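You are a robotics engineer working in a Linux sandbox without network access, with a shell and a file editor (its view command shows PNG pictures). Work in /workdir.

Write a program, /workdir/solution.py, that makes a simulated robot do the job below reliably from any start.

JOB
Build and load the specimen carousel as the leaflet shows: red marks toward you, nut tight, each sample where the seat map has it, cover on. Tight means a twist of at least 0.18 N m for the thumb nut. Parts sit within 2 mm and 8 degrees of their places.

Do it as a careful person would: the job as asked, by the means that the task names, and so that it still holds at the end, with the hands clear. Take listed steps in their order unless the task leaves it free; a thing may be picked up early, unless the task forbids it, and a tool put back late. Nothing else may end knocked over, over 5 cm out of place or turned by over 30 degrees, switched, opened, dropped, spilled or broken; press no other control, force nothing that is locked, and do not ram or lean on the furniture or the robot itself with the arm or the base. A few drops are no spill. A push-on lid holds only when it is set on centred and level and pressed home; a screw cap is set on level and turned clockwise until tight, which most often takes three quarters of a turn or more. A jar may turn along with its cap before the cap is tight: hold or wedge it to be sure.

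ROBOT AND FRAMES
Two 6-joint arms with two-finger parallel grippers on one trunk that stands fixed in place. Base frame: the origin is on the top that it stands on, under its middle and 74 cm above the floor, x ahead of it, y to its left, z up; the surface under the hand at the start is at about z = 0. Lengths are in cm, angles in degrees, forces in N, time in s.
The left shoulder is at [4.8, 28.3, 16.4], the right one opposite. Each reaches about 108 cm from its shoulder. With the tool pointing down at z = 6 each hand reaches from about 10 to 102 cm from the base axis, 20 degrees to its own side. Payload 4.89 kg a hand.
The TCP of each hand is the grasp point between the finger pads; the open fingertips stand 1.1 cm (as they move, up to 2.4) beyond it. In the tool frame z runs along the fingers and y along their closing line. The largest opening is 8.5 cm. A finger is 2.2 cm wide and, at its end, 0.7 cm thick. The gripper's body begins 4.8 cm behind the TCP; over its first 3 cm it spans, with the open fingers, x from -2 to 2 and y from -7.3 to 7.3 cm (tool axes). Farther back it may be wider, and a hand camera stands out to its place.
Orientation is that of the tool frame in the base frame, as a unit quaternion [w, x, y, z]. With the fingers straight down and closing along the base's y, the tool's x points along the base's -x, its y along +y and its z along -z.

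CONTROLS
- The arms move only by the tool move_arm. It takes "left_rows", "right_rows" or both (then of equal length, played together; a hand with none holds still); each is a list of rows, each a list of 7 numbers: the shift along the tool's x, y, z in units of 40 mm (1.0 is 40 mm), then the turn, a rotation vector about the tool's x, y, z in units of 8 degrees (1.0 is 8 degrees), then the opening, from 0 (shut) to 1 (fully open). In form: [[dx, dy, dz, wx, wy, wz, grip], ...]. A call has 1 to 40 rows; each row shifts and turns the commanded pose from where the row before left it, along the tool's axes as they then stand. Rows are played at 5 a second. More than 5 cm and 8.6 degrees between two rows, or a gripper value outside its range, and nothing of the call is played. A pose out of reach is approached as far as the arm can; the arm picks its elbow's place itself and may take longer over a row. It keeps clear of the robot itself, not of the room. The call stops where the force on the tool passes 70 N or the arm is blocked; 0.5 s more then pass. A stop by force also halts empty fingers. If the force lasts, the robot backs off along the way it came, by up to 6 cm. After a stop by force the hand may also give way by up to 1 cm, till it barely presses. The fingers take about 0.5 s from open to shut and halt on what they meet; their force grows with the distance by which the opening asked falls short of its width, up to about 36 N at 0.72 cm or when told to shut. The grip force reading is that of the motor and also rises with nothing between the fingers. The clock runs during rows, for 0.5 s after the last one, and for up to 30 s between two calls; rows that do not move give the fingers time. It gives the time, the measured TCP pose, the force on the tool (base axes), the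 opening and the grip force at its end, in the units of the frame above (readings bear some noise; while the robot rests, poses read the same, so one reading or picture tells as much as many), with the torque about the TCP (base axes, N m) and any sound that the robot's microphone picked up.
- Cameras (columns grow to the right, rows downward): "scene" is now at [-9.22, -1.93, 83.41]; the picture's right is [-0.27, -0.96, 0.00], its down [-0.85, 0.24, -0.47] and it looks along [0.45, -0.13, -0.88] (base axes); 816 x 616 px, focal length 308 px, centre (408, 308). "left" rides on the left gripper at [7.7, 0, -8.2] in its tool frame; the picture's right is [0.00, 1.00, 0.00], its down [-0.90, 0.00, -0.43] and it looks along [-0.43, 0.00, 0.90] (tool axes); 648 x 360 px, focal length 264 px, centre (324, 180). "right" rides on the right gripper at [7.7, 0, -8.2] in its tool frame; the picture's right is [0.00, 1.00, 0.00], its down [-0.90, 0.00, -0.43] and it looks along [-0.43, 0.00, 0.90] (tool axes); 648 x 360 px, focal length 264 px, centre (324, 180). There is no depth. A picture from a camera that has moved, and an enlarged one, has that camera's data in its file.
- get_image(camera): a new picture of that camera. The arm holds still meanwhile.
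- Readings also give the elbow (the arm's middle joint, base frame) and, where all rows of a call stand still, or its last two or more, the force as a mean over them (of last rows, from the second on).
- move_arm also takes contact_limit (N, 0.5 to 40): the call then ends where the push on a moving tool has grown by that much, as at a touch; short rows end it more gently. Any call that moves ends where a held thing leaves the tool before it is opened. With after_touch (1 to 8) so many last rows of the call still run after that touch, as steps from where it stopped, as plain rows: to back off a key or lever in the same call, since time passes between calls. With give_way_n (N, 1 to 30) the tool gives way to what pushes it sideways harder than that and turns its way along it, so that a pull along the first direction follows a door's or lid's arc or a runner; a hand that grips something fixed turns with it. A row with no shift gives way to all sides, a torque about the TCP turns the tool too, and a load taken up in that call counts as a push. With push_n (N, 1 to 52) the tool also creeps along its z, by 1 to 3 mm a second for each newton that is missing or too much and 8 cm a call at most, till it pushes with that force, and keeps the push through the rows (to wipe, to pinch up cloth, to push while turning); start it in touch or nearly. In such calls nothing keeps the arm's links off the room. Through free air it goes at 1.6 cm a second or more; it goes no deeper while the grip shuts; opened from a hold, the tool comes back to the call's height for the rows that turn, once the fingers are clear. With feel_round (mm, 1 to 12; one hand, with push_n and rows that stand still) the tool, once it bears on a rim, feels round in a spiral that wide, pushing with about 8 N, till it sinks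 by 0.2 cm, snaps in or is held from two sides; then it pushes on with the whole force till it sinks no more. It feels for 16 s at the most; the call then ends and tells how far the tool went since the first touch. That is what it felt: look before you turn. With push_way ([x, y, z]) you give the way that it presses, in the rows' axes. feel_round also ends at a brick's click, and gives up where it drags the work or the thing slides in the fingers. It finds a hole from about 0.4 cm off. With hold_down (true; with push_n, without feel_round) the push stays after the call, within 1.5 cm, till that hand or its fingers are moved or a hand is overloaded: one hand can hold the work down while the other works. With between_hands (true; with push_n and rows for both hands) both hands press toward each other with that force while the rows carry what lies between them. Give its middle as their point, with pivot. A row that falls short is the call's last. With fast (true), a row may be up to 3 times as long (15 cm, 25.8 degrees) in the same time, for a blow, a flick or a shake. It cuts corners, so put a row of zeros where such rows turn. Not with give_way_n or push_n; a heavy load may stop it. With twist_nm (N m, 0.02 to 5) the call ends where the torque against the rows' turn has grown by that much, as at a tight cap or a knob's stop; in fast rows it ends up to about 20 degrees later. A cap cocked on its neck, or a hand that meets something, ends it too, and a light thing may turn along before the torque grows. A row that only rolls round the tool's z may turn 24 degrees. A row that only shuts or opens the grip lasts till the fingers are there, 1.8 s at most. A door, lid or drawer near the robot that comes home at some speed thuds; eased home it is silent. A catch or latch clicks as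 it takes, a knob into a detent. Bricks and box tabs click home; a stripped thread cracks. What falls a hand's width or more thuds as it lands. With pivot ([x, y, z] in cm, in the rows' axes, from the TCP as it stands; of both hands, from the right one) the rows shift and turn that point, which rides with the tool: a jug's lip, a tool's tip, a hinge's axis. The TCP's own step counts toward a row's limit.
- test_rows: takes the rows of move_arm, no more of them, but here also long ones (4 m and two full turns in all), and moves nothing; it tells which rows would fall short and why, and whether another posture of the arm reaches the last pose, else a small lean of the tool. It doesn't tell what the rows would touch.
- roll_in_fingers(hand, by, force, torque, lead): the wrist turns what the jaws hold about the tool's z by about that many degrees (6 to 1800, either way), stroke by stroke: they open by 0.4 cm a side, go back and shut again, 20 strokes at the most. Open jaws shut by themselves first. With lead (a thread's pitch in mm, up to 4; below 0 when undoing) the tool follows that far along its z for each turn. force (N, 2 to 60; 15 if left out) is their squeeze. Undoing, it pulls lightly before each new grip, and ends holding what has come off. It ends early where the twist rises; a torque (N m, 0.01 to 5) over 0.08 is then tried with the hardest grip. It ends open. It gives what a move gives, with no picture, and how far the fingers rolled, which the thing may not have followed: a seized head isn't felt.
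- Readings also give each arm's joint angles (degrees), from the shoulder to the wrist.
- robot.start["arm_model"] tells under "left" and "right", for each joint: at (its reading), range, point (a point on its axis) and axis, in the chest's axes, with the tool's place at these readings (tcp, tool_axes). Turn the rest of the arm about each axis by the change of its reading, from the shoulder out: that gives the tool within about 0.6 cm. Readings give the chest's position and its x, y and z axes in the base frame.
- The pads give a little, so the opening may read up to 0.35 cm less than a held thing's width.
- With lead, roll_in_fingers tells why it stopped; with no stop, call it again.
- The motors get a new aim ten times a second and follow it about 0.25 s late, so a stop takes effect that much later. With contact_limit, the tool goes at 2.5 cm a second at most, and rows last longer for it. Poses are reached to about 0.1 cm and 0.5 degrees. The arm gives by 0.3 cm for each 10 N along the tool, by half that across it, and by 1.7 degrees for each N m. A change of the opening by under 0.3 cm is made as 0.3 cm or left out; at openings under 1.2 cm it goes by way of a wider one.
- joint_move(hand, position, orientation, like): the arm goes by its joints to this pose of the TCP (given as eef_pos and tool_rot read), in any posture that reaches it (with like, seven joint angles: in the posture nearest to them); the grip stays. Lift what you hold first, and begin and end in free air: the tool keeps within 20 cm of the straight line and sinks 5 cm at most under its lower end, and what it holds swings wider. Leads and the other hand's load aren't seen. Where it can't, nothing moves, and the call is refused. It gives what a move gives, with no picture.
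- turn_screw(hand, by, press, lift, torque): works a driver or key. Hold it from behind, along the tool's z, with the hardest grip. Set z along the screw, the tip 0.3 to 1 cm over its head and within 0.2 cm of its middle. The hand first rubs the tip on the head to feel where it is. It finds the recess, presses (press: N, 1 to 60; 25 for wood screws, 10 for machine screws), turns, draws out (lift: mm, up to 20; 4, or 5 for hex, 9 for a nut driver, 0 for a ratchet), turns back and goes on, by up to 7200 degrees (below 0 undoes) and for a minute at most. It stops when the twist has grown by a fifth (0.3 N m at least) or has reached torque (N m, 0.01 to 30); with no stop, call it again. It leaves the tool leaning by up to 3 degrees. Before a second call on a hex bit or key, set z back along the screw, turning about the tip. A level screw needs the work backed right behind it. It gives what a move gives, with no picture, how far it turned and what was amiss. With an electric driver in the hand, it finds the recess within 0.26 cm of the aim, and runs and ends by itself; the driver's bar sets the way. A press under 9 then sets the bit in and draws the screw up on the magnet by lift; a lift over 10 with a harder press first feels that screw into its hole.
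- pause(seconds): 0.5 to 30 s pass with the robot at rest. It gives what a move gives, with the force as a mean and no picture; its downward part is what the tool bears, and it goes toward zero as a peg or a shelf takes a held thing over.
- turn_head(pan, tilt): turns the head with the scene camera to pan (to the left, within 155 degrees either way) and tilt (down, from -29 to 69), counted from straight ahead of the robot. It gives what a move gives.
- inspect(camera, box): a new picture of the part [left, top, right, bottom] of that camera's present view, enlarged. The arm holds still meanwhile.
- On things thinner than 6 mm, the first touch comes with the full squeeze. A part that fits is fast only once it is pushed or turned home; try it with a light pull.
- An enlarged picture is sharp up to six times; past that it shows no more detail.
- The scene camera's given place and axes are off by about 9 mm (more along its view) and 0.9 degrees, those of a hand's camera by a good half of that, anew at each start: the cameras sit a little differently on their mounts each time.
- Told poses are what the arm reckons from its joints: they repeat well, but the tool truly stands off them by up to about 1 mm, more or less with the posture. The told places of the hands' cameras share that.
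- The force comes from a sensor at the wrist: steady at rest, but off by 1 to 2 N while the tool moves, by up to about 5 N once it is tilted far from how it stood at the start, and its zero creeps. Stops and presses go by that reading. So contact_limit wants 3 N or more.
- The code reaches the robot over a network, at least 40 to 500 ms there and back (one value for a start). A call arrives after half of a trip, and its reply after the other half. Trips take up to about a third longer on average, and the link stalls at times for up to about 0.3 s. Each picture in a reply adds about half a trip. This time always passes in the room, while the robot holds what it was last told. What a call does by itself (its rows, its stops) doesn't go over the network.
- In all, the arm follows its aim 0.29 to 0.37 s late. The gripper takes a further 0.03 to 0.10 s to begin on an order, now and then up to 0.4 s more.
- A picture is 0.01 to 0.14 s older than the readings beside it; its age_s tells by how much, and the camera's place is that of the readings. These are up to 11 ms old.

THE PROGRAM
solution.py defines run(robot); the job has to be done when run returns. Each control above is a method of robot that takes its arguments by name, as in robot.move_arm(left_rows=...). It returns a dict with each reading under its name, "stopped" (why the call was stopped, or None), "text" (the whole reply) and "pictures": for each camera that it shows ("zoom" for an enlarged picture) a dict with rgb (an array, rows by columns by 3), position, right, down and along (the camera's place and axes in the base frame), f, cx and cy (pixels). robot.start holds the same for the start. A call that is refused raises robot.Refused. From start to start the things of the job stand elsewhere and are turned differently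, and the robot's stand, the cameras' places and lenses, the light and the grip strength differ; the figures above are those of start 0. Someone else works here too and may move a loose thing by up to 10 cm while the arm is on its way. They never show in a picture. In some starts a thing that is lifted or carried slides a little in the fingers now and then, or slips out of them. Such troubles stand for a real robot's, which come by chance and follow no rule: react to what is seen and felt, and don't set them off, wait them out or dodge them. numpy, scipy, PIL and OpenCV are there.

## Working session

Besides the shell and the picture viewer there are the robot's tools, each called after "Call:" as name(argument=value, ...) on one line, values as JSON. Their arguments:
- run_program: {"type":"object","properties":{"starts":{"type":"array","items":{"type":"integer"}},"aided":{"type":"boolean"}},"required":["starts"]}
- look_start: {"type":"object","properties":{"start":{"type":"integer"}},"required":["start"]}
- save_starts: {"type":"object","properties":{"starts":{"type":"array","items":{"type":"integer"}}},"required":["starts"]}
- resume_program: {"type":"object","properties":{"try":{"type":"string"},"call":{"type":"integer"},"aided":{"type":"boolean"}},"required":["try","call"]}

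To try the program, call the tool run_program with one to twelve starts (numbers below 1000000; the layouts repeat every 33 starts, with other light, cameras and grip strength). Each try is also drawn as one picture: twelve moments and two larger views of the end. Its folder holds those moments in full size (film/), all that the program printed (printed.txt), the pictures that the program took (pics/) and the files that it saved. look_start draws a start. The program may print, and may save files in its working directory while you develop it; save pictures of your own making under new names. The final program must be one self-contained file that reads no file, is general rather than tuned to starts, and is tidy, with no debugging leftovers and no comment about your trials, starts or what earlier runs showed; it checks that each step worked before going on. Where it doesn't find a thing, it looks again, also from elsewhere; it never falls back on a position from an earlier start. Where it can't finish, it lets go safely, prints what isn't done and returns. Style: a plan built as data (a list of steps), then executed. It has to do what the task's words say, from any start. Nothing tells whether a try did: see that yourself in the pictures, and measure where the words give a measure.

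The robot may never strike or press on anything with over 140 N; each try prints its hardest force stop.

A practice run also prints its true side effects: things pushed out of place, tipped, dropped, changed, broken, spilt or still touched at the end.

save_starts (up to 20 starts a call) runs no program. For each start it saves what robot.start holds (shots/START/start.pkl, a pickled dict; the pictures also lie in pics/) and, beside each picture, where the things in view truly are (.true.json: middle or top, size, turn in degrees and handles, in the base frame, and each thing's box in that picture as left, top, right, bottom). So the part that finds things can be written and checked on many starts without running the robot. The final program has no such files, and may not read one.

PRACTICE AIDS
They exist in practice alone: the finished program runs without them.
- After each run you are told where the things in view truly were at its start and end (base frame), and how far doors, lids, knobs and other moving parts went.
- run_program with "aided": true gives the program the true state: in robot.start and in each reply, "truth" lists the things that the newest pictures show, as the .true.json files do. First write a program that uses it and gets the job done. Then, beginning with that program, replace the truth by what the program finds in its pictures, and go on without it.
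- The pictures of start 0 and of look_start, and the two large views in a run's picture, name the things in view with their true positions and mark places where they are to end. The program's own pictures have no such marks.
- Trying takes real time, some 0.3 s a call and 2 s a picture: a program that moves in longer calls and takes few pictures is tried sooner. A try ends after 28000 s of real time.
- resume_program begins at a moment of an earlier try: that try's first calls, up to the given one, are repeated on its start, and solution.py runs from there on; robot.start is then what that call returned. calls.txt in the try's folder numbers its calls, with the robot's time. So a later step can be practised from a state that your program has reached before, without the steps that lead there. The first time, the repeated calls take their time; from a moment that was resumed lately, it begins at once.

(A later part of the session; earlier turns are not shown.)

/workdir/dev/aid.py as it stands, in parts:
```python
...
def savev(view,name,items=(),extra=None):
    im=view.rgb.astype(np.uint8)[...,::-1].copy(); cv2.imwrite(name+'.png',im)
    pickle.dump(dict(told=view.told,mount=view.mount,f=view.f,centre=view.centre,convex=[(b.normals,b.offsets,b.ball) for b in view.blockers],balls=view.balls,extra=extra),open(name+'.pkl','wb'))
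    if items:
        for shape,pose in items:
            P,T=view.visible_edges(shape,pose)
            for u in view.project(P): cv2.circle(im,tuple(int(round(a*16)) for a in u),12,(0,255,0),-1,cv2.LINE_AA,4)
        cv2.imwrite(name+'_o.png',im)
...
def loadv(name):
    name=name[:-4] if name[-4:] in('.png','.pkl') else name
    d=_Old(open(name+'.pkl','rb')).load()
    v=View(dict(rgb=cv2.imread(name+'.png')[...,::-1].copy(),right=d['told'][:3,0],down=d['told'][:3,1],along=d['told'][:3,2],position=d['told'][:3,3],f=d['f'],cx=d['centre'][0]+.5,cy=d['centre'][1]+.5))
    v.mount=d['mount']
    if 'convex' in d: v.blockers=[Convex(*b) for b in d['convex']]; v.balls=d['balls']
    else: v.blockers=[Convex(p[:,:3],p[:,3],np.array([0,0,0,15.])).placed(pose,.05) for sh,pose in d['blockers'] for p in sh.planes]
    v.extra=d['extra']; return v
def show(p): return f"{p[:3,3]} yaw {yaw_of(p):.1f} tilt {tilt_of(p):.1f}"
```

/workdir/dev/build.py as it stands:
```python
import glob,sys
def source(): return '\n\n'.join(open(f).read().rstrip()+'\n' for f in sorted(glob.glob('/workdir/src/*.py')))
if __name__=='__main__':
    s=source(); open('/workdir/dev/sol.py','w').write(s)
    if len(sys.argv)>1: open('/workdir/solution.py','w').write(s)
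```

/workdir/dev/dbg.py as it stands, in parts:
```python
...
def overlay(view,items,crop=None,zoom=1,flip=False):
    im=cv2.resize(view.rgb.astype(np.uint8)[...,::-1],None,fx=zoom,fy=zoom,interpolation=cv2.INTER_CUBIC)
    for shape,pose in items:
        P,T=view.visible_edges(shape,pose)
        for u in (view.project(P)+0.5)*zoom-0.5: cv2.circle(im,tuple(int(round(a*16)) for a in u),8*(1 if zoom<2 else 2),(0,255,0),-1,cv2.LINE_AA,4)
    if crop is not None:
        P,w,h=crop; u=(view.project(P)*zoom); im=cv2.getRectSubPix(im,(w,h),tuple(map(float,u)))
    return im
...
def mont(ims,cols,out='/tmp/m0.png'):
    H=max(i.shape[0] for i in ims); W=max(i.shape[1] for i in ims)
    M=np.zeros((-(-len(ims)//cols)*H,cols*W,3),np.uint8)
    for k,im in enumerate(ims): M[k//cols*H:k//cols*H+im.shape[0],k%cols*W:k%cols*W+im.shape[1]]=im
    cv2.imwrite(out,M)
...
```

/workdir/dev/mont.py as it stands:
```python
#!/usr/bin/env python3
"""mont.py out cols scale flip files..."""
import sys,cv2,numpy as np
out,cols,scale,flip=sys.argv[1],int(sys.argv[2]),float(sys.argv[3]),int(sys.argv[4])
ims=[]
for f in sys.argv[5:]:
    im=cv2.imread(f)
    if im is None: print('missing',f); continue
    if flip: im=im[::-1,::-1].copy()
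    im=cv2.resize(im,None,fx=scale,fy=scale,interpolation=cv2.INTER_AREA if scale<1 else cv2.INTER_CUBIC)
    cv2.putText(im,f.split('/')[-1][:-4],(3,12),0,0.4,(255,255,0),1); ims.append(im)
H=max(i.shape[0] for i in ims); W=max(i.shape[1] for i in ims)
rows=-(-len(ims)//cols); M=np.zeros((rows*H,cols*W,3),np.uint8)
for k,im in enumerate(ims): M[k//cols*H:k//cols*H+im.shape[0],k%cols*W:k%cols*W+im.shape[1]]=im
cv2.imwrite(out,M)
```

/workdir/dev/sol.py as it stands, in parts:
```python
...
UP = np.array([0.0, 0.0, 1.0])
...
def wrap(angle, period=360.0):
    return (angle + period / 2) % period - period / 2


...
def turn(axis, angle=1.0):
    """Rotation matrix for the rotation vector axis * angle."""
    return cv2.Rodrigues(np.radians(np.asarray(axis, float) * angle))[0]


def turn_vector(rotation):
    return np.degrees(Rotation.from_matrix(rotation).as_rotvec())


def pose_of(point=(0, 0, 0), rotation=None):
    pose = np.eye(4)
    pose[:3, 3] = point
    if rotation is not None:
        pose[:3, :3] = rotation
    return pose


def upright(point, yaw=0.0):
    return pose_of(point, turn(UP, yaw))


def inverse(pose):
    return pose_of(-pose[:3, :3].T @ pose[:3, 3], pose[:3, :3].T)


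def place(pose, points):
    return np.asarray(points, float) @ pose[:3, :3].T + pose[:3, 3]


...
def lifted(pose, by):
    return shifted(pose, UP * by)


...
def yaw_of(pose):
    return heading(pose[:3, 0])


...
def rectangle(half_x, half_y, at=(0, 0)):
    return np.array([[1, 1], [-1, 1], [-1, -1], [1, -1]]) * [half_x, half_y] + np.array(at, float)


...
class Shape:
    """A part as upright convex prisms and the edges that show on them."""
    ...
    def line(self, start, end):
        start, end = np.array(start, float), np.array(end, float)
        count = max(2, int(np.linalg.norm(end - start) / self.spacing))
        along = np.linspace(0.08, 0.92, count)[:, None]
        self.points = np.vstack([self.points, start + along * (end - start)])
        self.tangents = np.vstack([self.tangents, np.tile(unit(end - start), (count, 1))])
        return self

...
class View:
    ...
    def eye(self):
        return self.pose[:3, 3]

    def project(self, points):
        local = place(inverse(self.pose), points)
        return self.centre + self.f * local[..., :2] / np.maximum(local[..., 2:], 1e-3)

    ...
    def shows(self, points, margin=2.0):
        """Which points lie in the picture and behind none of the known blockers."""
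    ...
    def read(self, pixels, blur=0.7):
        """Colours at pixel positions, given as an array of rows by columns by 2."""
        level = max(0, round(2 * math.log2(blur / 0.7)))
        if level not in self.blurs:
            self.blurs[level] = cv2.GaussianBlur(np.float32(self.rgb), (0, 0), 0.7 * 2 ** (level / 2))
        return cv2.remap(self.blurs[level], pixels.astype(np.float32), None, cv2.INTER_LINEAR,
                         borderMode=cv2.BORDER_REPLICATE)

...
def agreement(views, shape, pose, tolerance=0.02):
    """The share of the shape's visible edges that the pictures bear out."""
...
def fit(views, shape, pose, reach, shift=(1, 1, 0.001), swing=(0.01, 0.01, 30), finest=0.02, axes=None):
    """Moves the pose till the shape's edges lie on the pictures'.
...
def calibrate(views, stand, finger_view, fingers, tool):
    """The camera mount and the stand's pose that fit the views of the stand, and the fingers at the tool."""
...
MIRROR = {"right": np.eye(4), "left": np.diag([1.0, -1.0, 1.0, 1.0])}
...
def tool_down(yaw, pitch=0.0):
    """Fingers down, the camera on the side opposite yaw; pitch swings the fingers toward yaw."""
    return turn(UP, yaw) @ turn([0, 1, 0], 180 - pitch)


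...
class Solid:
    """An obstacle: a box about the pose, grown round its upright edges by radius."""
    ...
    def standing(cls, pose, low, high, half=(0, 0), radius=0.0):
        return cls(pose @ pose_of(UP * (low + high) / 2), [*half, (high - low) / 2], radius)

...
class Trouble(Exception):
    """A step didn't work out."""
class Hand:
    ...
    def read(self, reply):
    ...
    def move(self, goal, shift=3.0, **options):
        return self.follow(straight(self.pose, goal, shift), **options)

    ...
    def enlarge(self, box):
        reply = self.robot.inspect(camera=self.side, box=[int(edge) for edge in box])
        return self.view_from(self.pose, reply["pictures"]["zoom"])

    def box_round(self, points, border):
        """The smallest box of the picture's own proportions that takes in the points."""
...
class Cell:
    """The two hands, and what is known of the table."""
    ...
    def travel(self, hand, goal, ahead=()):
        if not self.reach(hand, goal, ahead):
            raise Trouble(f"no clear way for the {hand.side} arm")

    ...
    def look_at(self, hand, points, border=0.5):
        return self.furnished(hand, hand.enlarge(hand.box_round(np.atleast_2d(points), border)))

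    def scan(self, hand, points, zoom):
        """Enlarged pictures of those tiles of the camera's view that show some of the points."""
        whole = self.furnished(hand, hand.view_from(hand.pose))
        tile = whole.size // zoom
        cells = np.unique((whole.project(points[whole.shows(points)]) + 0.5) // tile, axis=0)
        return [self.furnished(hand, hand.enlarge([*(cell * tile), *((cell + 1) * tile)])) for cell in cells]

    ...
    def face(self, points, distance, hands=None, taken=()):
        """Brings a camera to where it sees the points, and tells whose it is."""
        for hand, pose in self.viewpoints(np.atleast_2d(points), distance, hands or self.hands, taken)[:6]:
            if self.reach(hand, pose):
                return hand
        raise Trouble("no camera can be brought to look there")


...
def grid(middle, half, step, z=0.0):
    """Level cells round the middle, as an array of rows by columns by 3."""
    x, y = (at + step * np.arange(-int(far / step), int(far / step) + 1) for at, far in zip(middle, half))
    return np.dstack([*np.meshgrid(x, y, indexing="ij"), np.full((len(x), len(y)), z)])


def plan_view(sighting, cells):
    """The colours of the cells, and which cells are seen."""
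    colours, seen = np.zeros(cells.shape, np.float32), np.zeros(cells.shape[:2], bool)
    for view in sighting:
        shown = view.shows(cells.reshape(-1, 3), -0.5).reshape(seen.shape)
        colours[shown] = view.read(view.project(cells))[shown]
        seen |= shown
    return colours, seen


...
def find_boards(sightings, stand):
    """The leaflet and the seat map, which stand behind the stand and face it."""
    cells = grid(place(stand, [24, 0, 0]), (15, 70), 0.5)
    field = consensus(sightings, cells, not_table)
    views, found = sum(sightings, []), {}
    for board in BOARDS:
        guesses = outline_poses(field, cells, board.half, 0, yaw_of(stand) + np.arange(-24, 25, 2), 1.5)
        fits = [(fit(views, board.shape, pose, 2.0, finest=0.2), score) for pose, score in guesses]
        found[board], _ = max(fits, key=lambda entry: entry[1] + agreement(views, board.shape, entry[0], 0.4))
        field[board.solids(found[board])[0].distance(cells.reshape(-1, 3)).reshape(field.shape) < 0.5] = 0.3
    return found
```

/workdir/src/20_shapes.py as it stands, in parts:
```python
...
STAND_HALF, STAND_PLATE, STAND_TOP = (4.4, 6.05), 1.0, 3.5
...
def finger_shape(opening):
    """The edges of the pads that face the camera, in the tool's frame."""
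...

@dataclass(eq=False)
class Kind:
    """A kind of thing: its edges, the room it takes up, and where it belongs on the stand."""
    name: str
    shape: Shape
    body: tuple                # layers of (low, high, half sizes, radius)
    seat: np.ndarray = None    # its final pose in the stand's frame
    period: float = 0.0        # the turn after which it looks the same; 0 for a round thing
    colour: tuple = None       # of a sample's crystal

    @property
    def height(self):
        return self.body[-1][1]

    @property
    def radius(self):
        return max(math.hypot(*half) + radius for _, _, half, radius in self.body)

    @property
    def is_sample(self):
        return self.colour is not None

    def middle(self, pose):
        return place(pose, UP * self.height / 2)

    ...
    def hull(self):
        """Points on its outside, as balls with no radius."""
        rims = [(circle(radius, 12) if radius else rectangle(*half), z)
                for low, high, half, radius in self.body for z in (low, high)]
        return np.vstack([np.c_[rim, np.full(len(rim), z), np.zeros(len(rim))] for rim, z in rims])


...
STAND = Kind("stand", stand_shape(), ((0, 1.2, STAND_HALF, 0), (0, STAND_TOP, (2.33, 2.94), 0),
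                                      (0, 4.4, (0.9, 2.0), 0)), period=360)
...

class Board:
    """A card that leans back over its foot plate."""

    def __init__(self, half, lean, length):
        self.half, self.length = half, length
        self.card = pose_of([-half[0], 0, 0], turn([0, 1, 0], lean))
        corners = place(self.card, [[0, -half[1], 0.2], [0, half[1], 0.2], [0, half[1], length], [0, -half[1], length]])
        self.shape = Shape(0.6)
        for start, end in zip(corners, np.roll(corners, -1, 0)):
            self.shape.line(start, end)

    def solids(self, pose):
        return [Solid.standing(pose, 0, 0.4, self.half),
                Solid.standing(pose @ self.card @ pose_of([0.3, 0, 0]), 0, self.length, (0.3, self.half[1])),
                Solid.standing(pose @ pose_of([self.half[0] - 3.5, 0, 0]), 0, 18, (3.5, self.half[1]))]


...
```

View /tmp/m0.png

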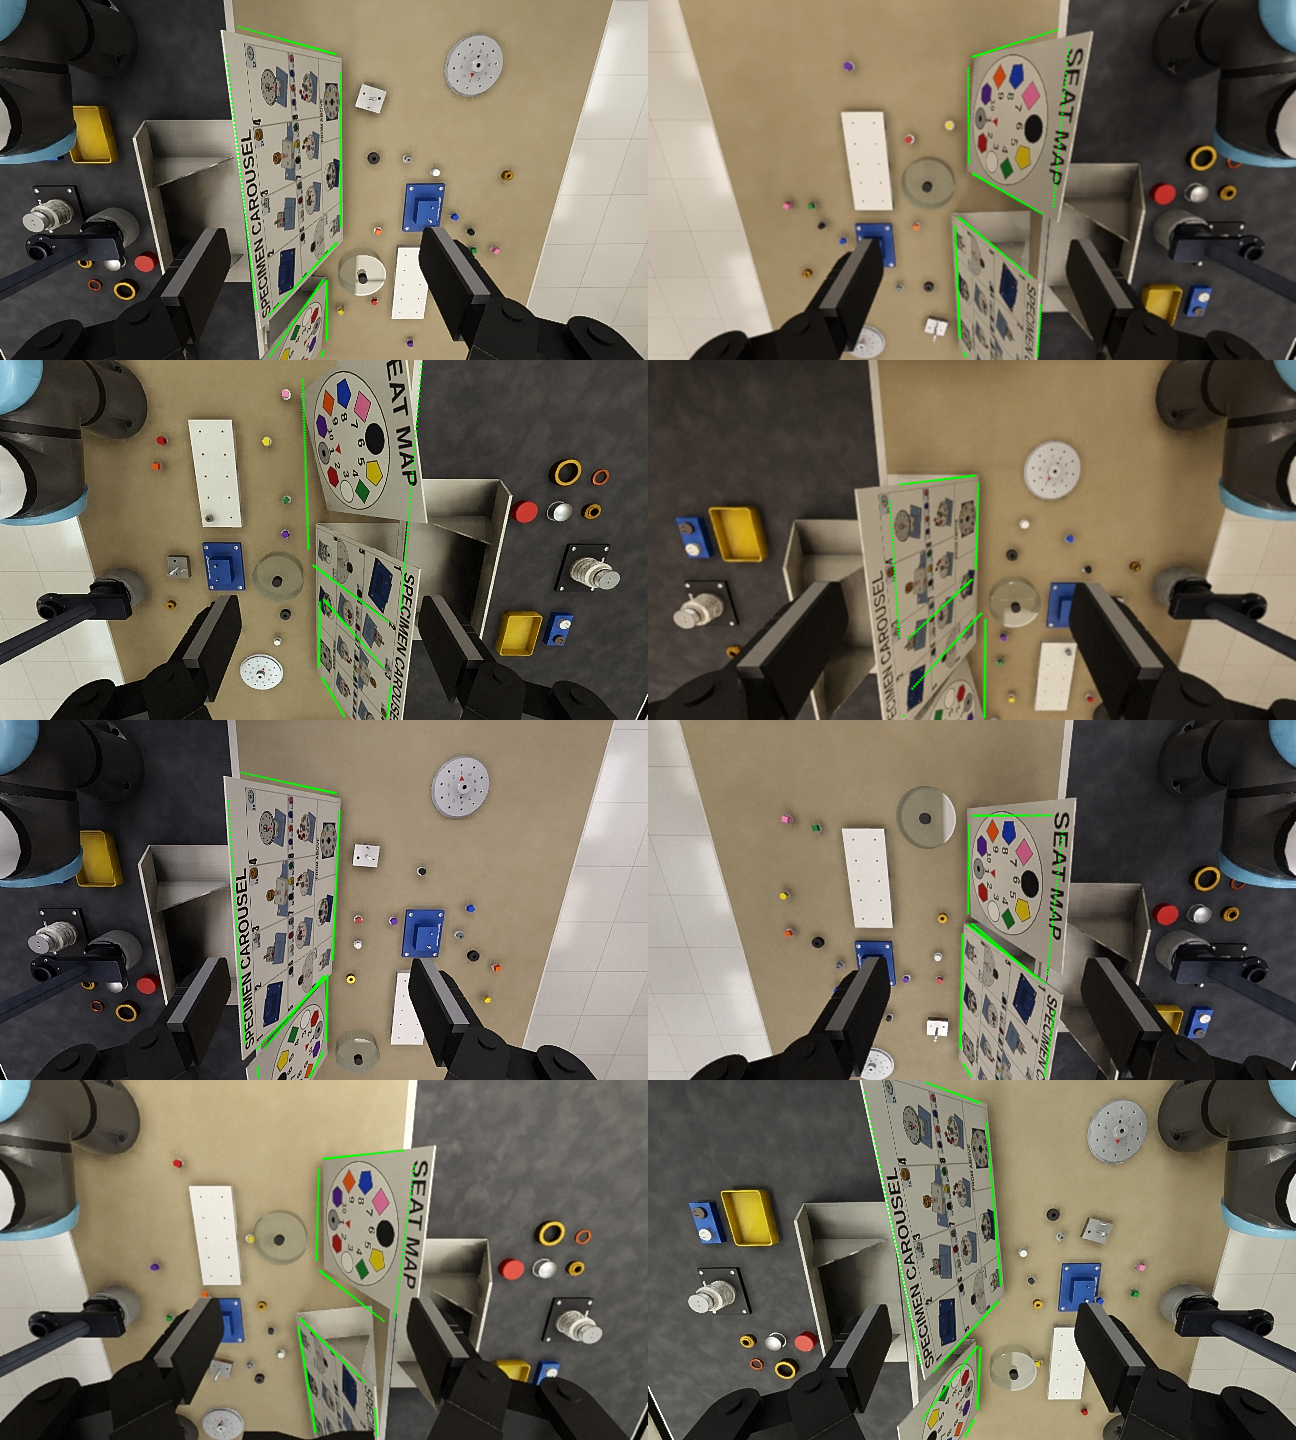

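```bash
cd /workdir; python3 - <<'E'
s=open('src/20_shapes.py').read()
a=s.index('class Board')
s=s[:a]+'''@dataclass(eq=False)
class Board:
    """A card that leans back over its foot plate."""
    half: tuple
    top: float
    lean: float = 29.0

    def solids(self, pose):
        card = pose @ pose_of([-self.half[0], 0, 0], turn([0, 1, 0], self.lean)) @ pose_of([0.3, 0, 0])
        return [Solid.standing(pose, 0, 0.4, self.half),
                Solid.standing(card, 0, self.top / math.cos(math.radians(self.lean)), (0.3, self.half[1])),
                Solid.standing(pose @ pose_of([self.half[0] - 3.5, 0, 0]), 0, 18, (3.5, self.half[1]))]

    def rim(self, inset):
        """Points that far inside the card's foot and sides."""
        depth, width = self.half
        foot = [[inset - depth, y, 0] for y in np.linspace(2 - width, width - 2, 16)]
        slope = math.tan(math.radians(self.lean))
        return np.array(foot + [[z * slope - depth, side * (width - inset), z] for z in CARD_LEVELS for side in (-1, 1)])


CARD_LEVELS = (3, 6, 9, 12, 15, 18, 21, 24)
BOARDS = LEAFLET, SEAT_MAP = Board((9.65, 21.0), 26.6), Board((8.2, 12.0), 25.7)
'''
s=s.replace('''@dataclass(eq=False)
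@dataclass''','@dataclass')
open('src/20_shapes.py','w').write(s)
E
cat > src/65_plan_view.py <<'E'
# ---------------------------------------------------------------- the table from above

def grid(middle, half, step, z=0.0):
    """Level cells round the middle, as an array of rows by columns by 3."""
    x, y = (at + step * np.arange(-int(far / step), int(far / step) + 1) for at, far in zip(middle, half))
    return np.dstack([*np.meshgrid(x, y, indexing="ij"), np.full((len(x), len(y)), z)])


def work_area(stand, step):
    """The cells of the table that the parts may lie on."""
    return grid(place(stand, [0, 2.5, 0]), (27, 54), step)


class Sighting:
    """Views taken from one place, and the colour that the table has in them."""

    def __init__(self, views, ground):
        self.views = views
        colours, seen = self.plan_view(ground)
        self.table = np.median(colours[seen], axis=0) if seen.any() else np.full(3, 128.0)

    def plan_view(self, cells):
        """The colours of the cells, and which cells are seen."""
        colours, seen = np.zeros(cells.shape, np.float32), np.zeros(cells.shape[:2], bool)
        for view in self.views:
            shown = view.shows(cells.reshape(-1, 3), -0.5).reshape(seen.shape)
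            if shown.any():
                colours[shown] = view.read(view.project(cells))[shown]
                seen |= shown
        return colours, seen


def contrast(colours, ground):
    """How the colours differ from the ground in tint and in brightness."""
    ratio = np.log((colours + 8.0) / (ground + 8.0))
    shade = ratio.mean(-1)
    return np.linalg.norm(ratio - shade[..., None], axis=-1), shade


def unlike(colours, ground):
    """1 or more where the colours clearly stand out from the ground; a shadow counts little."""
    tint, shade = contrast(colours, ground)
    return np.hypot(tint / 0.15, shade / np.where(shade < 0, 0.8, 0.5))


def paper(colours, ground):
    tint, shade = contrast(colours, ground)
    return np.minimum(tint / 0.14, (shade + 0.7) / 0.3)


def blue(colours, _):
    return 3 * (colours[..., 2] - colours[..., 0]) / (colours[..., 2] + colours[..., 0] + 40)


def consensus(sightings, cells, measure):
    """The least measure(colours, table's colour) that a sighting gives each cell, or NaN where none sees it."""
    least = np.full(cells.shape[:2], np.nan, np.float32)
    for sighting in sightings:
        colours, seen = sighting.plan_view(cells)
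        least[seen] = np.fmin(least, measure(colours, sighting.table))[seen]
    return least


def match_pattern(sightings, cells, measure, inside, outside, yaws, allowed=True):
    """The pose among the cells at which the measure holds at the inside points and not at the outside ones.

    It comes with a score, which is 1 at best."""
    step = cells[1, 0, 0] - cells[0, 0, 0]
    rows, columns = cells.shape[:2]
    spare = int(np.linalg.norm(outside[:, :2], axis=1).max() / step) + 2
    wider = grid(cells.mean((0, 1)), (np.array([rows, columns]) // 2 + spare + 0.5) * step, step)
    fields = {z: np.nan_to_num(np.clip(consensus(sightings, wider + UP * z, measure), 0, 1), nan=0.5)
              for z in {*inside[:, 2], *outside[:, 2]}}
    scores = np.zeros((len(yaws), rows, columns), np.float32)
    for score, yaw in zip(scores, yaws):
        for points, sign in ((inside, 1), (outside, -1)):
            for (row, column), z in zip(np.rint(points @ turn(UP, yaw)[:2].T / step).astype(int) + spare, points[:, 2]):
                score += fields[z][row:row + rows, column:column + columns] * (sign / len(points))
    scores = np.where(allowed, cv2.GaussianBlur(scores.transpose(1, 2, 0), (0, 0), 0.8).reshape(rows, columns, -1).transpose(2, 0, 1), -1)
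    index, row, column = np.unravel_index(scores.argmax(), scores.shape)
    return upright(cells[row, column], yaws[index]), float(scores.max())


def frame_points(half, z):
    """Points along the sides of a rectangle."""
    corners = rectangle(*half)
    flat = np.vstack([np.linspace(a, b, 11)[1:-1] for a, b in zip(corners, np.roll(corners, -1, 0))])
    return np.c_[flat, np.full(len(flat), z)]


def find_block(sightings, cells, measure, half, z, rim, allowed=True):
    return match_pattern(sightings, cells, measure, frame_points(np.subtract(half, rim), z),
                         frame_points(np.add(half, rim), z), np.arange(0, 180, 5), allowed)


def find_boards(sightings, stand):
    """The leaflet and the seat map, which stand behind the stand and face it."""
    cells = grid(place(stand, [29, 5, 0]), (9, 42), 0.5)
    found, free = {}, True
    for board in BOARDS:
        found[board], _ = match_pattern(sightings, cells, paper, board.rim(0.8), board.rim(-0.8),
                                        yaw_of(stand) + np.arange(-24, 25, 2), free)
        free = np.abs(place(inverse(found[board]), cells)[..., 1]) > LEAFLET.half[1] + SEAT_MAP.half[1] - 3
    return found
E
cat > dev/t7.py <<'E'
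from dbg import *
ims=[]
def card(b):
    s=Shape(.5); d=b.top*math.tan(math.radians(b.lean)); f,w=-b.half[0],b.half[1]
    c=[[f,-w,0.1],[f,w,0.1],[f+d,w,b.top],[f+d,-w,b.top]]
    for a,e in zip(c,c[1:]+c[:1]): s.line(a,e)
    return s
if __name__=='__main__':
  for s in (3,4,13,23):
    V=[[loadv(f'/workdir/runs/019_start{s}/out_{side}')] for side in ('left','right')]
    t=time.time(); cells=grid((50,0),(45,40),.5)
    st,sc=find_block([Sighting(v,cells[::8,::8]) for v in V],cells,blue,STAND_HALF,1,1.0); st=upright(st[:3,3],wrap(yaw_of(st),180)+(180 if st[0,3]>50 else 0))
    S=[Sighting(v,work_area(st,3)) for v in V]
    B=find_boards(S,st); print(show(st),sc,[x.table for x in S])
    for b,p in B.items(): print(s,'  ',show(p))
    print(time.time()-t)
    ims+=[overlay(v[0],[(card(b),p) for b,p in B.items()]) for v in V]
  mont(ims,2)
E
cd dev; python3 t7.py
```

```text
[74.  5.  0.] yaw 180.0 tilt 0.0 0.8080863952636719 [array([168.989, 151.756, 118.25 ], dtype=float32), array([162.642, 141.711, 106.216], dtype=float32)]
3    [44.5 16.5  0. ] yaw -178.0 tilt 0.0
3    [ 41.5 -26.5   0. ] yaw 174.0 tilt 0.0
1.43904447555542
[26.  5.  0.] yaw 0.0 tilt 0.0 0.8200801014900208 [array([137.944, 125.626,  91.691], dtype=float32), array([152.308, 128.553,  89.753], dtype=float32)]
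4    [58. -6.  0.] yaw 0.0 tilt 0.0
4    [57.  32.5  0. ] yaw 16.0 tilt 0.0
1.3237738609313965
[74.  4.  0.] yaw 180.0 tilt 0.0 0.7981956005096436 [array([156.595, 139.739, 115.947], dtype=float32), array([151.147, 134.033, 105.944], dtype=float32)]
13    [43.5 14.   0. ] yaw 178.0 tilt 0.0
13    [ 42.5 -21.    0. ] yaw 178.0 tilt 0.0
1.2483065128326416
[24.5 -5.   0. ] yaw 0.0 tilt 0.0 0.7287743091583252 [array([160.18 , 148.119, 117.265], dtype=float32), array([161.201, 151.647, 119.706], dtype=float32)]
23    [ 55. -22.   0.] yaw 6.0 tilt 0.0
23    [61.5 22.   0. ] yaw 2.0 tilt 0.0
1.1516444683074951
```

View /tmp/m0.png

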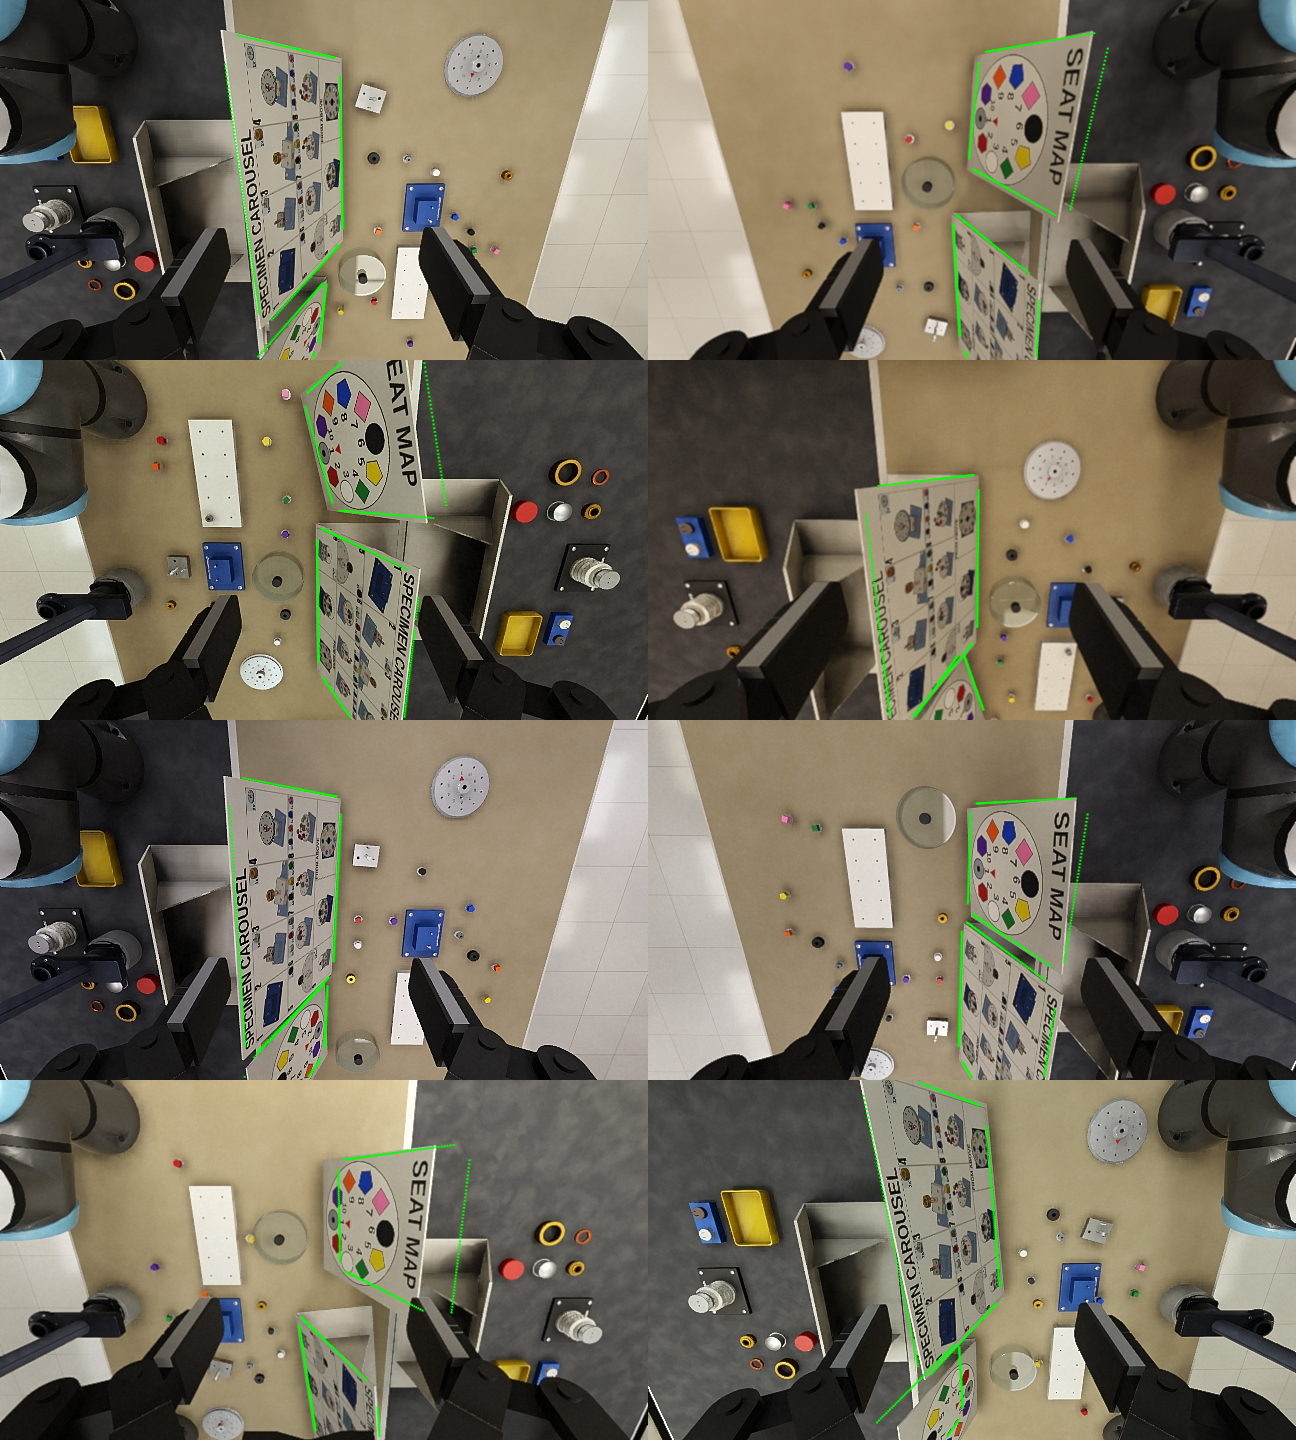

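```bash
cd /workdir; sed -i 's/Board((8.2, 12.0), 25.7)/Board((8.2, 12.0), 25.7, 26.5)/; s/Board((9.65, 21.0), 26.6)/Board((9.65, 21.0), 26.6, 29.0)/; s/    lean: float = 29.0/    lean: float/' src/20_shapes.py
cat > src/75_survey.py <<'E'
# ---------------------------------------------------------------- getting to know the table

LOOKOUTS = [([50, -22, 50], 90), ([35, -22, 50], 90), ([65, -22, 45], 90)]
SURVEY_OPENING = 2.0


def outside_of(kind, pose):
    return place(pose, kind.hull()[:, :3])


def find_stand(cell):
    """Looks down from high up with both hands till the stand is found, and which way it faces."""
    for hand in cell.hands:
        hand.opening = SURVEY_OPENING
        hand.move(lifted(hand.pose, max(1.0, 40 - hand.pose[2, 3])), 4.4)
    cells = grid((50, 0), (45, 40), 0.5)
    for point, yaw in LOOKOUTS:
        for hand in cell.hands:
            mirror = MIRROR[hand.side]
            cell.travel(hand, mirror @ pose_of(point, tool_down(yaw, -8)) @ mirror)
        coarse = cells[::8, ::8]
        sightings = [Sighting(cell.scan(hand, coarse.reshape(-1, 3), 1), coarse) for hand in cell.hands]
        rough, _ = find_block(sightings, cells, blue, STAND_HALF, STAND_PLATE, 1.0)
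        views = [cell.look_at(hand, outside_of(STAND, rough), 1.5) for hand in cell.hands]
        fits = [(view, fit([view], STAND.shape, rough @ upright((0, 0, 0), flip), 1.2, (2, 2, 0.5)))
                for view in views for flip in (0, 180)]
        view, pose = max(fits, key=lambda entry: agreement(entry[:1], STAND.shape, entry[1]))
        if agreement([view], STAND.shape, pose) > 0.4:
            cell.where[STAND] = lifted(pose, -pose[2, 3])
            return views
    raise Trouble("the stand isn't to be seen")


def calibrate_camera(cell, hand, far_view):
    """Finds how the hand's camera sits on its mount, from the stand and the hand's own fingers."""
    marks, views = outside_of(STAND, cell.where[STAND]), [far_view]
    for _ in range(3):
        cell.face(marks, 21, [hand], [view.eye for view in views[1:]])
        views.append(cell.look_at(hand, marks, 1.2))
    fingers = finger_shape(hand.width)
    finger_view = hand.enlarge(hand.box_round(place(hand.pose, fingers.points), 0.5))
    finger_view.blockers = []
    cell.debug[hand.side] = views, finger_view, hand.width, hand.pose, cell.where[STAND]
    hand.mount[:], stand = calibrate(views, cell.where[STAND], finger_view, fingers, hand.pose)
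    return stand


def take_sighting(cell, hand, area, zoom):
    """Scans the area from where the hand is, but for what lies behind the boards."""
    return Sighting(cell.scan(hand, area.reshape(-1, 3), zoom), area)


def survey(cell):
    far_views = find_stand(cell)
    stand = cell.where[STAND]
    area = work_area(stand, 3)
    sightings = [take_sighting(cell, hand, area, 3) for hand in cell.hands]
    cell.where.update(find_boards(sightings, stand))
    cell.unknown = [Solid.standing(np.eye(4), 0, 6, (200, 200))]
    for hand, view in zip(cell.hands, far_views):
        stand = cell.where[STAND] = calibrate_camera(cell, hand, view)
        print(hand.side, hand.mount[:3, 3], turn_vector(hand.mount[:3, :3]), stand[:3, 3], yaw_of(stand))
    for side in (-1, 1):
        half = grid(place(stand, [-1, 2.5 + 23 * side, 0]), (22, 24), 4).reshape(-1, 3)
        sightings.append(take_sighting(cell, cell.face(half, 42), area, 3))
    return sightings
E
cat > solution.py <<'E'
import sys; sys.path.insert(0,'/workdir/dev')
from aid import *
def run(robot):
    C=Cell(robot); C.debug={}
    S=survey(C)
    side=lambda v:[h.side for h in C.hands if v.mount is h.mount]
    for i,s in enumerate(S):
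        for j,v in enumerate(s.views): savev(v,f's{i}_{j}',extra=side(v))
    for k,(views,fv,w,pose,st) in C.debug.items():
        for j,v in enumerate(views): savev(v,f'c{k}_{j}',[(STAND.shape,C.where[STAND])],extra=st)
        savev(fv,f'f{k}',[(finger_shape(w),pose)],extra=(w,pose))
        print(k,[round(agreement([v],STAND.shape,C.where[STAND]),2) for v in views],agreement([fv],finger_shape(w),pose))
    pickle.dump([C.where[k] for k in (STAND,*BOARDS)],open('fixed.pkl','wb'))
E
python3 dev/build.py
```

```text
(no output)
```

Call:
run_program(starts=[0,3])

```text
start 0: the program ran to its end; ended at 55 s after 67 calls; force stops 0; side effects: none; picture: runs/020_start0/film.png
truly, at the start (base frame, cm): stage shuttle middle [30.9, -24.0, 2.8], turned 84.0 degrees; height sleeve middle [23.5, -14.8, 0.6], turned -154.0 degrees; stub turret middle [27.2, -39.8, 1.0], turned -11.0 degrees; beam current cup middle [18.6, 30.8, 1.0], turned 172.0 degrees; garnet sample middle [9.1, 8.6, 1.0], turned 59.0 degrees; alumina sample middle [16.6, -4.1, 1.0], turned 29.0 degrees; malachite sample middle [9.1, 24.8, 1.0], turned 47.0 degrees; sulphur sample middle [15.6, 18.6, 1.0], turned 151.0 degrees; graphite sample middle [44.1, -13.4, 1.0], turned -17.0 degrees; rhodonite sample middle [42.5, -8.8, 1.0], turned -91.0 degrees; azurite sample middle [33.9, -5.8, 1.0], turned -110.0 degrees; carnelian sample middle [37.0, 29.2, 1.0], turned -49.0 degrees; fluorite sample middle [40.9, 0.0, 1.0], turned 97.0 degrees; dust cover middle [39.6, 15.2, 2.7], turned -87.0 degrees; thumb nut middle [41.1, -18.0, 0.6], turned 47.0 degrees; seat map middle [57.4, 24.4, 12.8], turned -93.0 degrees
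truly, at the end (base frame, cm): stage shuttle middle [30.9, -24.0, 2.8], turned 84.0 degrees; height sleeve middle [23.5, -14.8, 0.6], turned -154.0 degrees; stub turret middle [27.2, -39.8, 1.0], turned -11.0 degrees; beam current cup middle [18.6, 30.8, 1.0], turned 172.0 degrees; garnet sample middle [9.1, 8.6, 1.0], turned 59.0 degrees; alumina sample middle [16.6, -4.1, 1.0], turned 29.0 degrees; malachite sample middle [9.1, 24.8, 1.0], turned 47.0 degrees; sulphur sample middle [15.6, 18.6, 1.0], turned 151.0 degrees; graphite sample middle [44.1, -13.4, 1.0], turned -17.0 degrees; rhodonite sample middle [42.5, -8.8, 1.0], turned -91.0 degrees; azurite sample middle [33.9, -5.8, 1.0], turned -110.0 degrees; carnelian sample middle [37.0, 29.2, 1.0], turned -49.0 degrees; fluorite sample middle [40.9, 0.0, 1.0], turned 97.0 degrees; dust cover middle [39.6, 15.2, 2.7], turned -87.0 degrees; thumb nut middle [41.1, -18.0, 0.6], turned 47.0 degrees; stub storage block middle [26.5, 17.0, 0.8], turned -90.0 degrees
right [0.241 0.253 0.618] [ 0.126 -0.285 -0.324] [25.511 -4.503  0.   ] -0.18602592242864538
left [-0.18   0.016  0.484] [ 0.553 -0.329 -0.554] [25.447 -4.538  0.   ] 0.013555230232963025
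right [0.46, 0.61, 0.56, 0.53] 0.7145089591126681
left [0.63, 0.79, 0.78, 0.65] 0.6961681757301

start 3: the program ran to its end; ended at 81 s after 65 calls; force stops 0; side effects: none; picture: runs/020_start3/film.png
truly, at the start (base frame, cm): stage shuttle middle [60.4, 29.8, 2.8], turned 164.0 degrees; height sleeve middle [93.4, 12.6, 0.6], turned -56.0 degrees; stub turret middle [81.7, 36.2, 1.0], turned -12.0 degrees; beam current cup middle [69.4, 16.8, 1.0], turned 132.0 degrees; garnet sample middle [63.9, -22.4, 1.0], turned -125.0 degrees; alumina sample middle [76.0, 13.8, 1.0], turned 31.0 degrees; malachite sample middle [88.2, -6.7, 1.0], turned -120.0 degrees; sulphur sample middle [55.0, -25.4, 1.0], turned -138.0 degrees; graphite sample middle [86.7, -1.6, 1.0], turned 46.0 degrees; rhodonite sample middle [93.9, -6.9, 1.0], turned -71.0 degrees; azurite sample middle [82.1, 2.5, 1.0], turned -145.0 degrees; carnelian sample middle [63.7, -1.2, 1.0], turned 120.0 degrees; fluorite sample middle [75.1, -37.3, 1.0], turned 86.0 degrees; dust cover middle [60.0, -12.5, 2.7], turned 90.0 degrees; thumb nut middle [61.8, 16.9, 0.6], turned -25.0 degrees; leaflet middle [45.1, 16.5, 13.3], turned 92.0 degrees
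truly, at the end (base frame, cm): stage shuttle middle [60.4, 29.8, 2.8], turned 164.0 degrees; height sleeve middle [93.4, 12.6, 0.6], turned -56.0 degrees; stub turret middle [81.7, 36.2, 1.0], turned -12.0 degrees; beam current cup middle [69.4, 16.8, 1.0], turned 132.0 degrees; garnet sample middle [63.9, -22.4, 1.0], turned -125.0 degrees; alumina sample middle [76.0, 13.8, 1.0], turned 31.0 degrees; malachite sample middle [88.2, -6.7, 1.0], turned -120.0 degrees; sulphur sample middle [55.0, -25.4, 1.0], turned -138.0 degrees; graphite sample middle [86.7, -1.6, 1.0], turned 46.0 degrees; rhodonite sample middle [93.9, -6.9, 1.0], turned -71.0 degrees; azurite sample middle [82.1, 2.5, 1.0], turned -145.0 degrees; carnelian sample middle [63.7, -1.2, 1.0], turned 120.0 degrees; fluorite sample middle [75.1, -37.3, 1.0], turned 86.0 degrees; dust cover middle [60.0, -12.5, 2.7], turned 90.0 degrees; thumb nut middle [61.8, 16.9, 0.6], turned -25.0 degrees; seat map middle [42.3, -26.6, 12.8], turned 86.0 degrees
right [ 0.186 -0.267 -0.079] [-0.047 -0.221 -0.249] [74.233  4.644  0.   ] -179.74313226438906
left [-0.065 -0.113  0.163] [-0.373  0.536 -0.098] [74.495  4.539  0.   ] -179.78180333351966
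right [0.27, 0.31, 0.22, 0.24] 0.23560180373811834
left [0.68, 0.71, 0.78, 0.63] 0.6010687738853674
```

```bash
cd /workdir; ls runs/020_start0 runs/020_start3 | head -150 | tr '\n' ' '; python3 dev/mont.py /tmp/m0.png 3 0.9 0 runs/020_start0/[cf]*_o.png
```

```text
runs/020_start0: calls.txt cleft_0.pkl cleft_0.png cleft_0_o.png cleft_1.pkl cleft_1.png cleft_1_o.png cleft_2.pkl cleft_2.png cleft_2_o.png cleft_3.pkl cleft_3.png cleft_3_o.png cright_0.pkl cright_0.png cright_0_o.png cright_1.pkl cright_1.png cright_1_o.png cright_2.pkl cright_2.png cright_2_o.png cright_3.pkl cright_3.png cright_3_o.png film film.png fixed.pkl fleft.pkl fleft.png fleft_o.png fright.pkl fright.png fright_o.png pics printed.txt s0_0.pkl s0_0.png s0_1.pkl s0_1.png s0_2.pkl s0_2.png s0_3.pkl s0_3.png s0_4.pkl s0_4.png s0_5.pkl s0_5.png s1_0.pkl s1_0.png s1_1.pkl s1_1.png s1_2.pkl s1_2.png s1_3.pkl s1_3.png s1_4.pkl s1_4.png s1_5.pkl s1_5.png s2_0.pkl s2_0.png s2_1.pkl s2_1.png s2_2.pkl s2_2.png s2_3.pkl s2_3.png s2_4.pkl s2_4.png s2_5.pkl s2_5.png s2_6.pkl s2_6.png s2_7.pkl s2_7.png s3_0.pkl s3_0.png s3_1.pkl s3_1.png s3_2.pkl s3_2.png s3_3.pkl s3_3.png s3_4.pkl s3_4.png s3_5.pkl s3_5.png s3_6.pkl s3_6.png s3_7.pkl s3_7.png s3_8.pkl s3_8.png solution.py  runs/020_start3: calls.txt cleft_0.pkl cleft_0.png cleft_0_o.png cleft_1.pkl cleft_1.png cleft_1_o.png cleft_2.pkl cleft_2.png cleft_2_o.png cleft_3.pkl cleft_3.png cleft_3_o.png cright_0.pkl cright_0.png cright_0_o.png cright_1.pkl cright_1.png cright_1_o.png cright_2.pkl cright_2.png cright_2_o.png cright_3.pkl cright_3.png cright_3_o.png film film.png fixed.pkl fleft.pkl fleft.png fleft_o.png fright.pkl fright.png fright_o.png pics printed.txt s0_0.pkl s0_0.png s0_1.pkl s0_1.png s0_2.pkl s0_2.png s0_3.pkl s0_3.png s0_4.pkl s0_4.png s0_5.pkl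 s0_5.png s1_0.pkl s1_0.png s1_1.pkl s1_1.png 
```

View /tmp/m0.png

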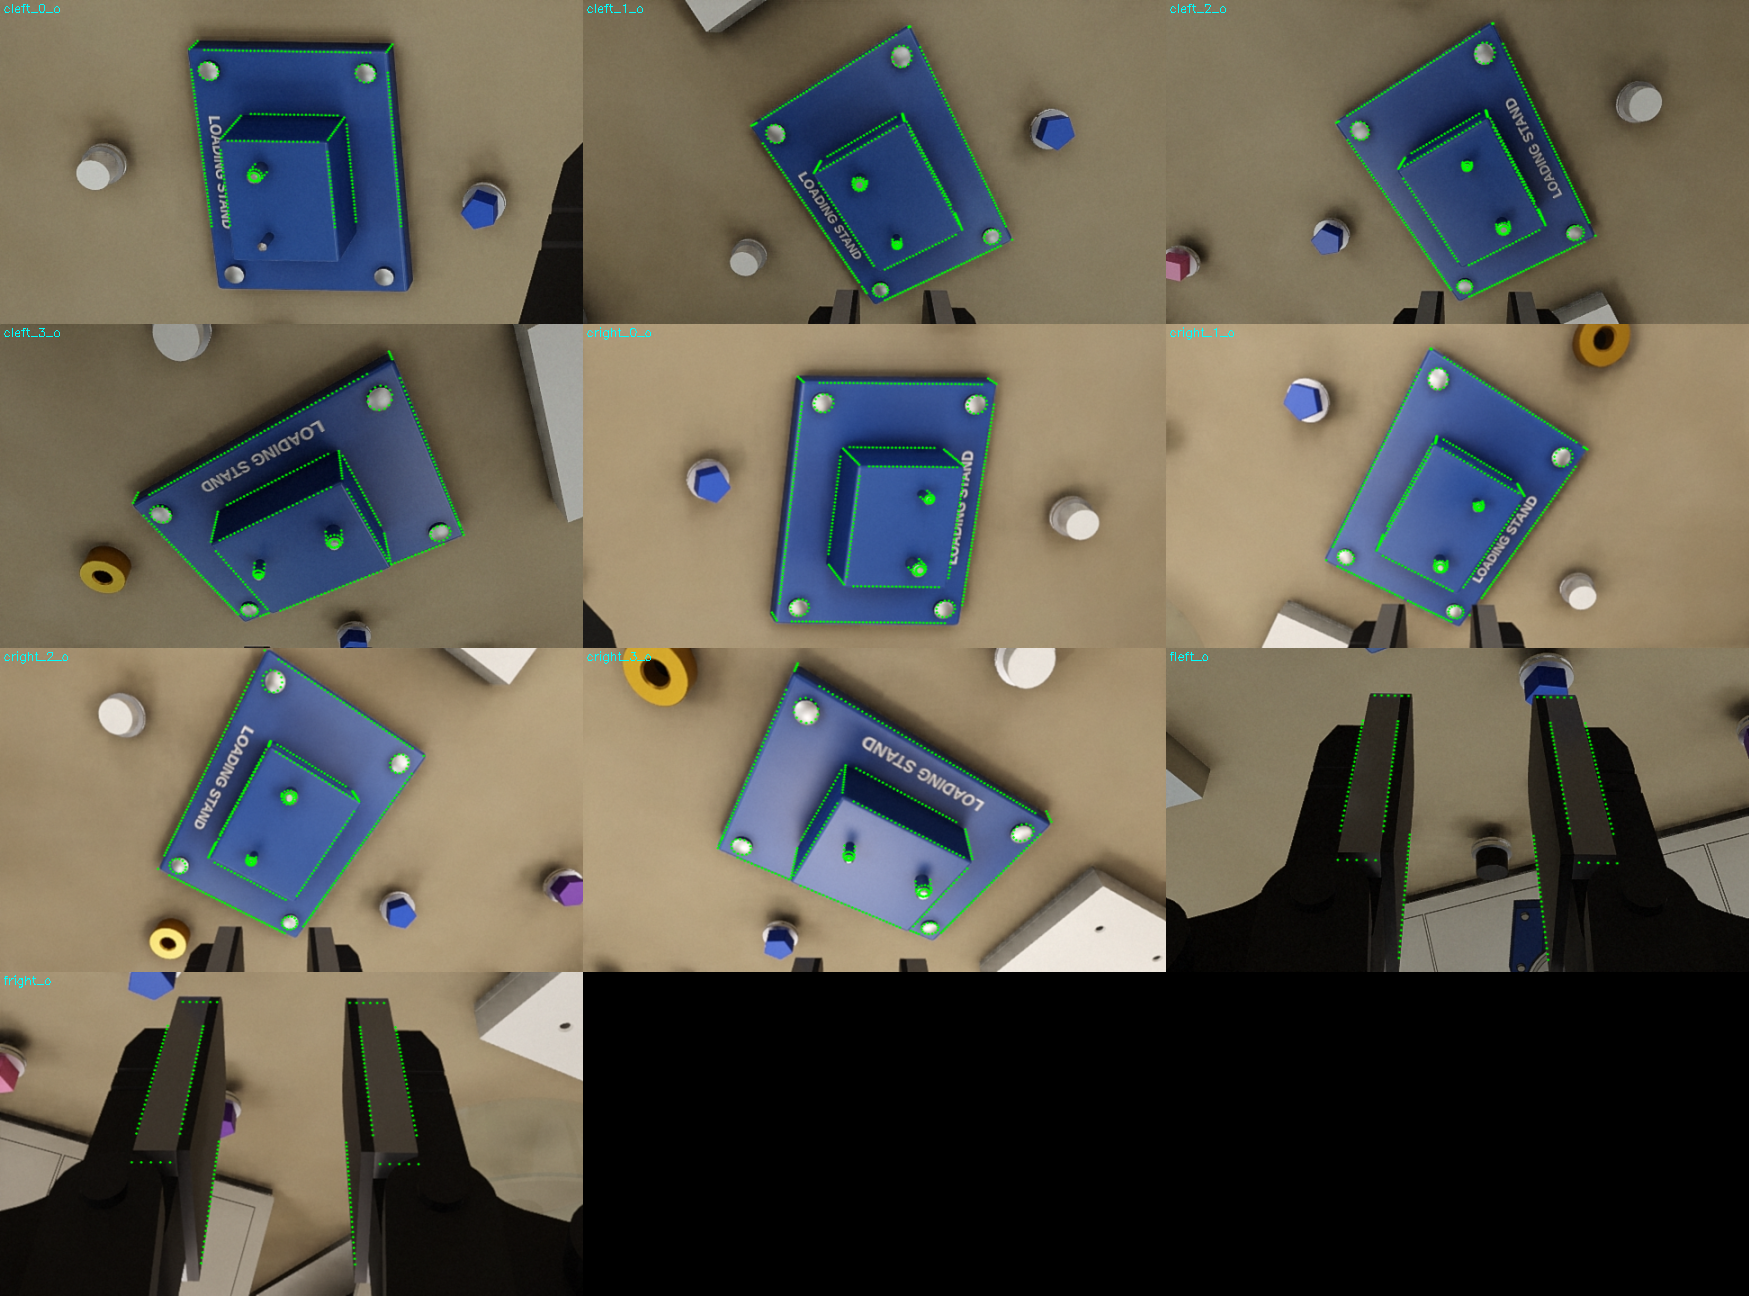

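```bash
cd /workdir; python3 dev/mont.py /tmp/m0.png 3 0.9 0 runs/020_start3/cright*_o.png runs/020_start3/f*_o.png; cat runs/020_start3/calls.txt | cut -c1-150 | head -70
```

```text
1 1.7 s move_arm
2 4.1 s move_arm
3 4.6 s test_rows
4 8.2 s move_arm
5 8.7 s test_rows
6 12.3 s move_arm
7 12.7 s inspect
8 13.2 s inspect
9 14.2 s inspect
10 14.7 s inspect
11 15.5 s inspect
12 16.1 s inspect
13 16.6 s inspect
14 17.2 s inspect
15 17.7 s inspect
16 18.2 s inspect
17 19.0 s inspect
18 19.5 s inspect
19 20.1 s inspect
20 20.6 s inspect
21 21.1 s inspect
22 21.6 s inspect
23 23.3 s test_rows
24 27.2 s move_arm
25 27.8 s inspect
26 28.4 s test_rows
27 34.5 s move_arm
28 35.0 s inspect
29 35.6 s test_rows
30 39.2 s move_arm
31 39.6 s inspect
32 40.1 s inspect
33 41.2 s test_rows
34 45.0 s move_arm
35 45.4 s test_rows
36 49.1 s move_arm
37 49.5 s inspect
38 50.3 s test_rows
39 55.5 s move_arm
40 55.9 s inspect
41 56.7 s test_rows
42 64.2 s move_arm
43 64.6 s inspect
44 65.2 s inspect
45 66.3 s test_rows
46 68.9 s move_arm
47 69.3 s inspect
48 69.8 s inspect
49 70.3 s inspect
50 70.8 s inspect
51 71.4 s inspect
52 71.9 s inspect
53 72.4 s inspect
54 73.1 s inspect
55 73.8 s test_rows
56 76.5 s move_arm
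57 76.9 s inspect
58 77.4 s inspect
59 77.9 s inspect
60 78.4 s inspect
61 79.0 s inspect
62 79.5 s inspect
63 80.0 s inspect
64 80.6 s inspect
65 81.1 s inspect
```

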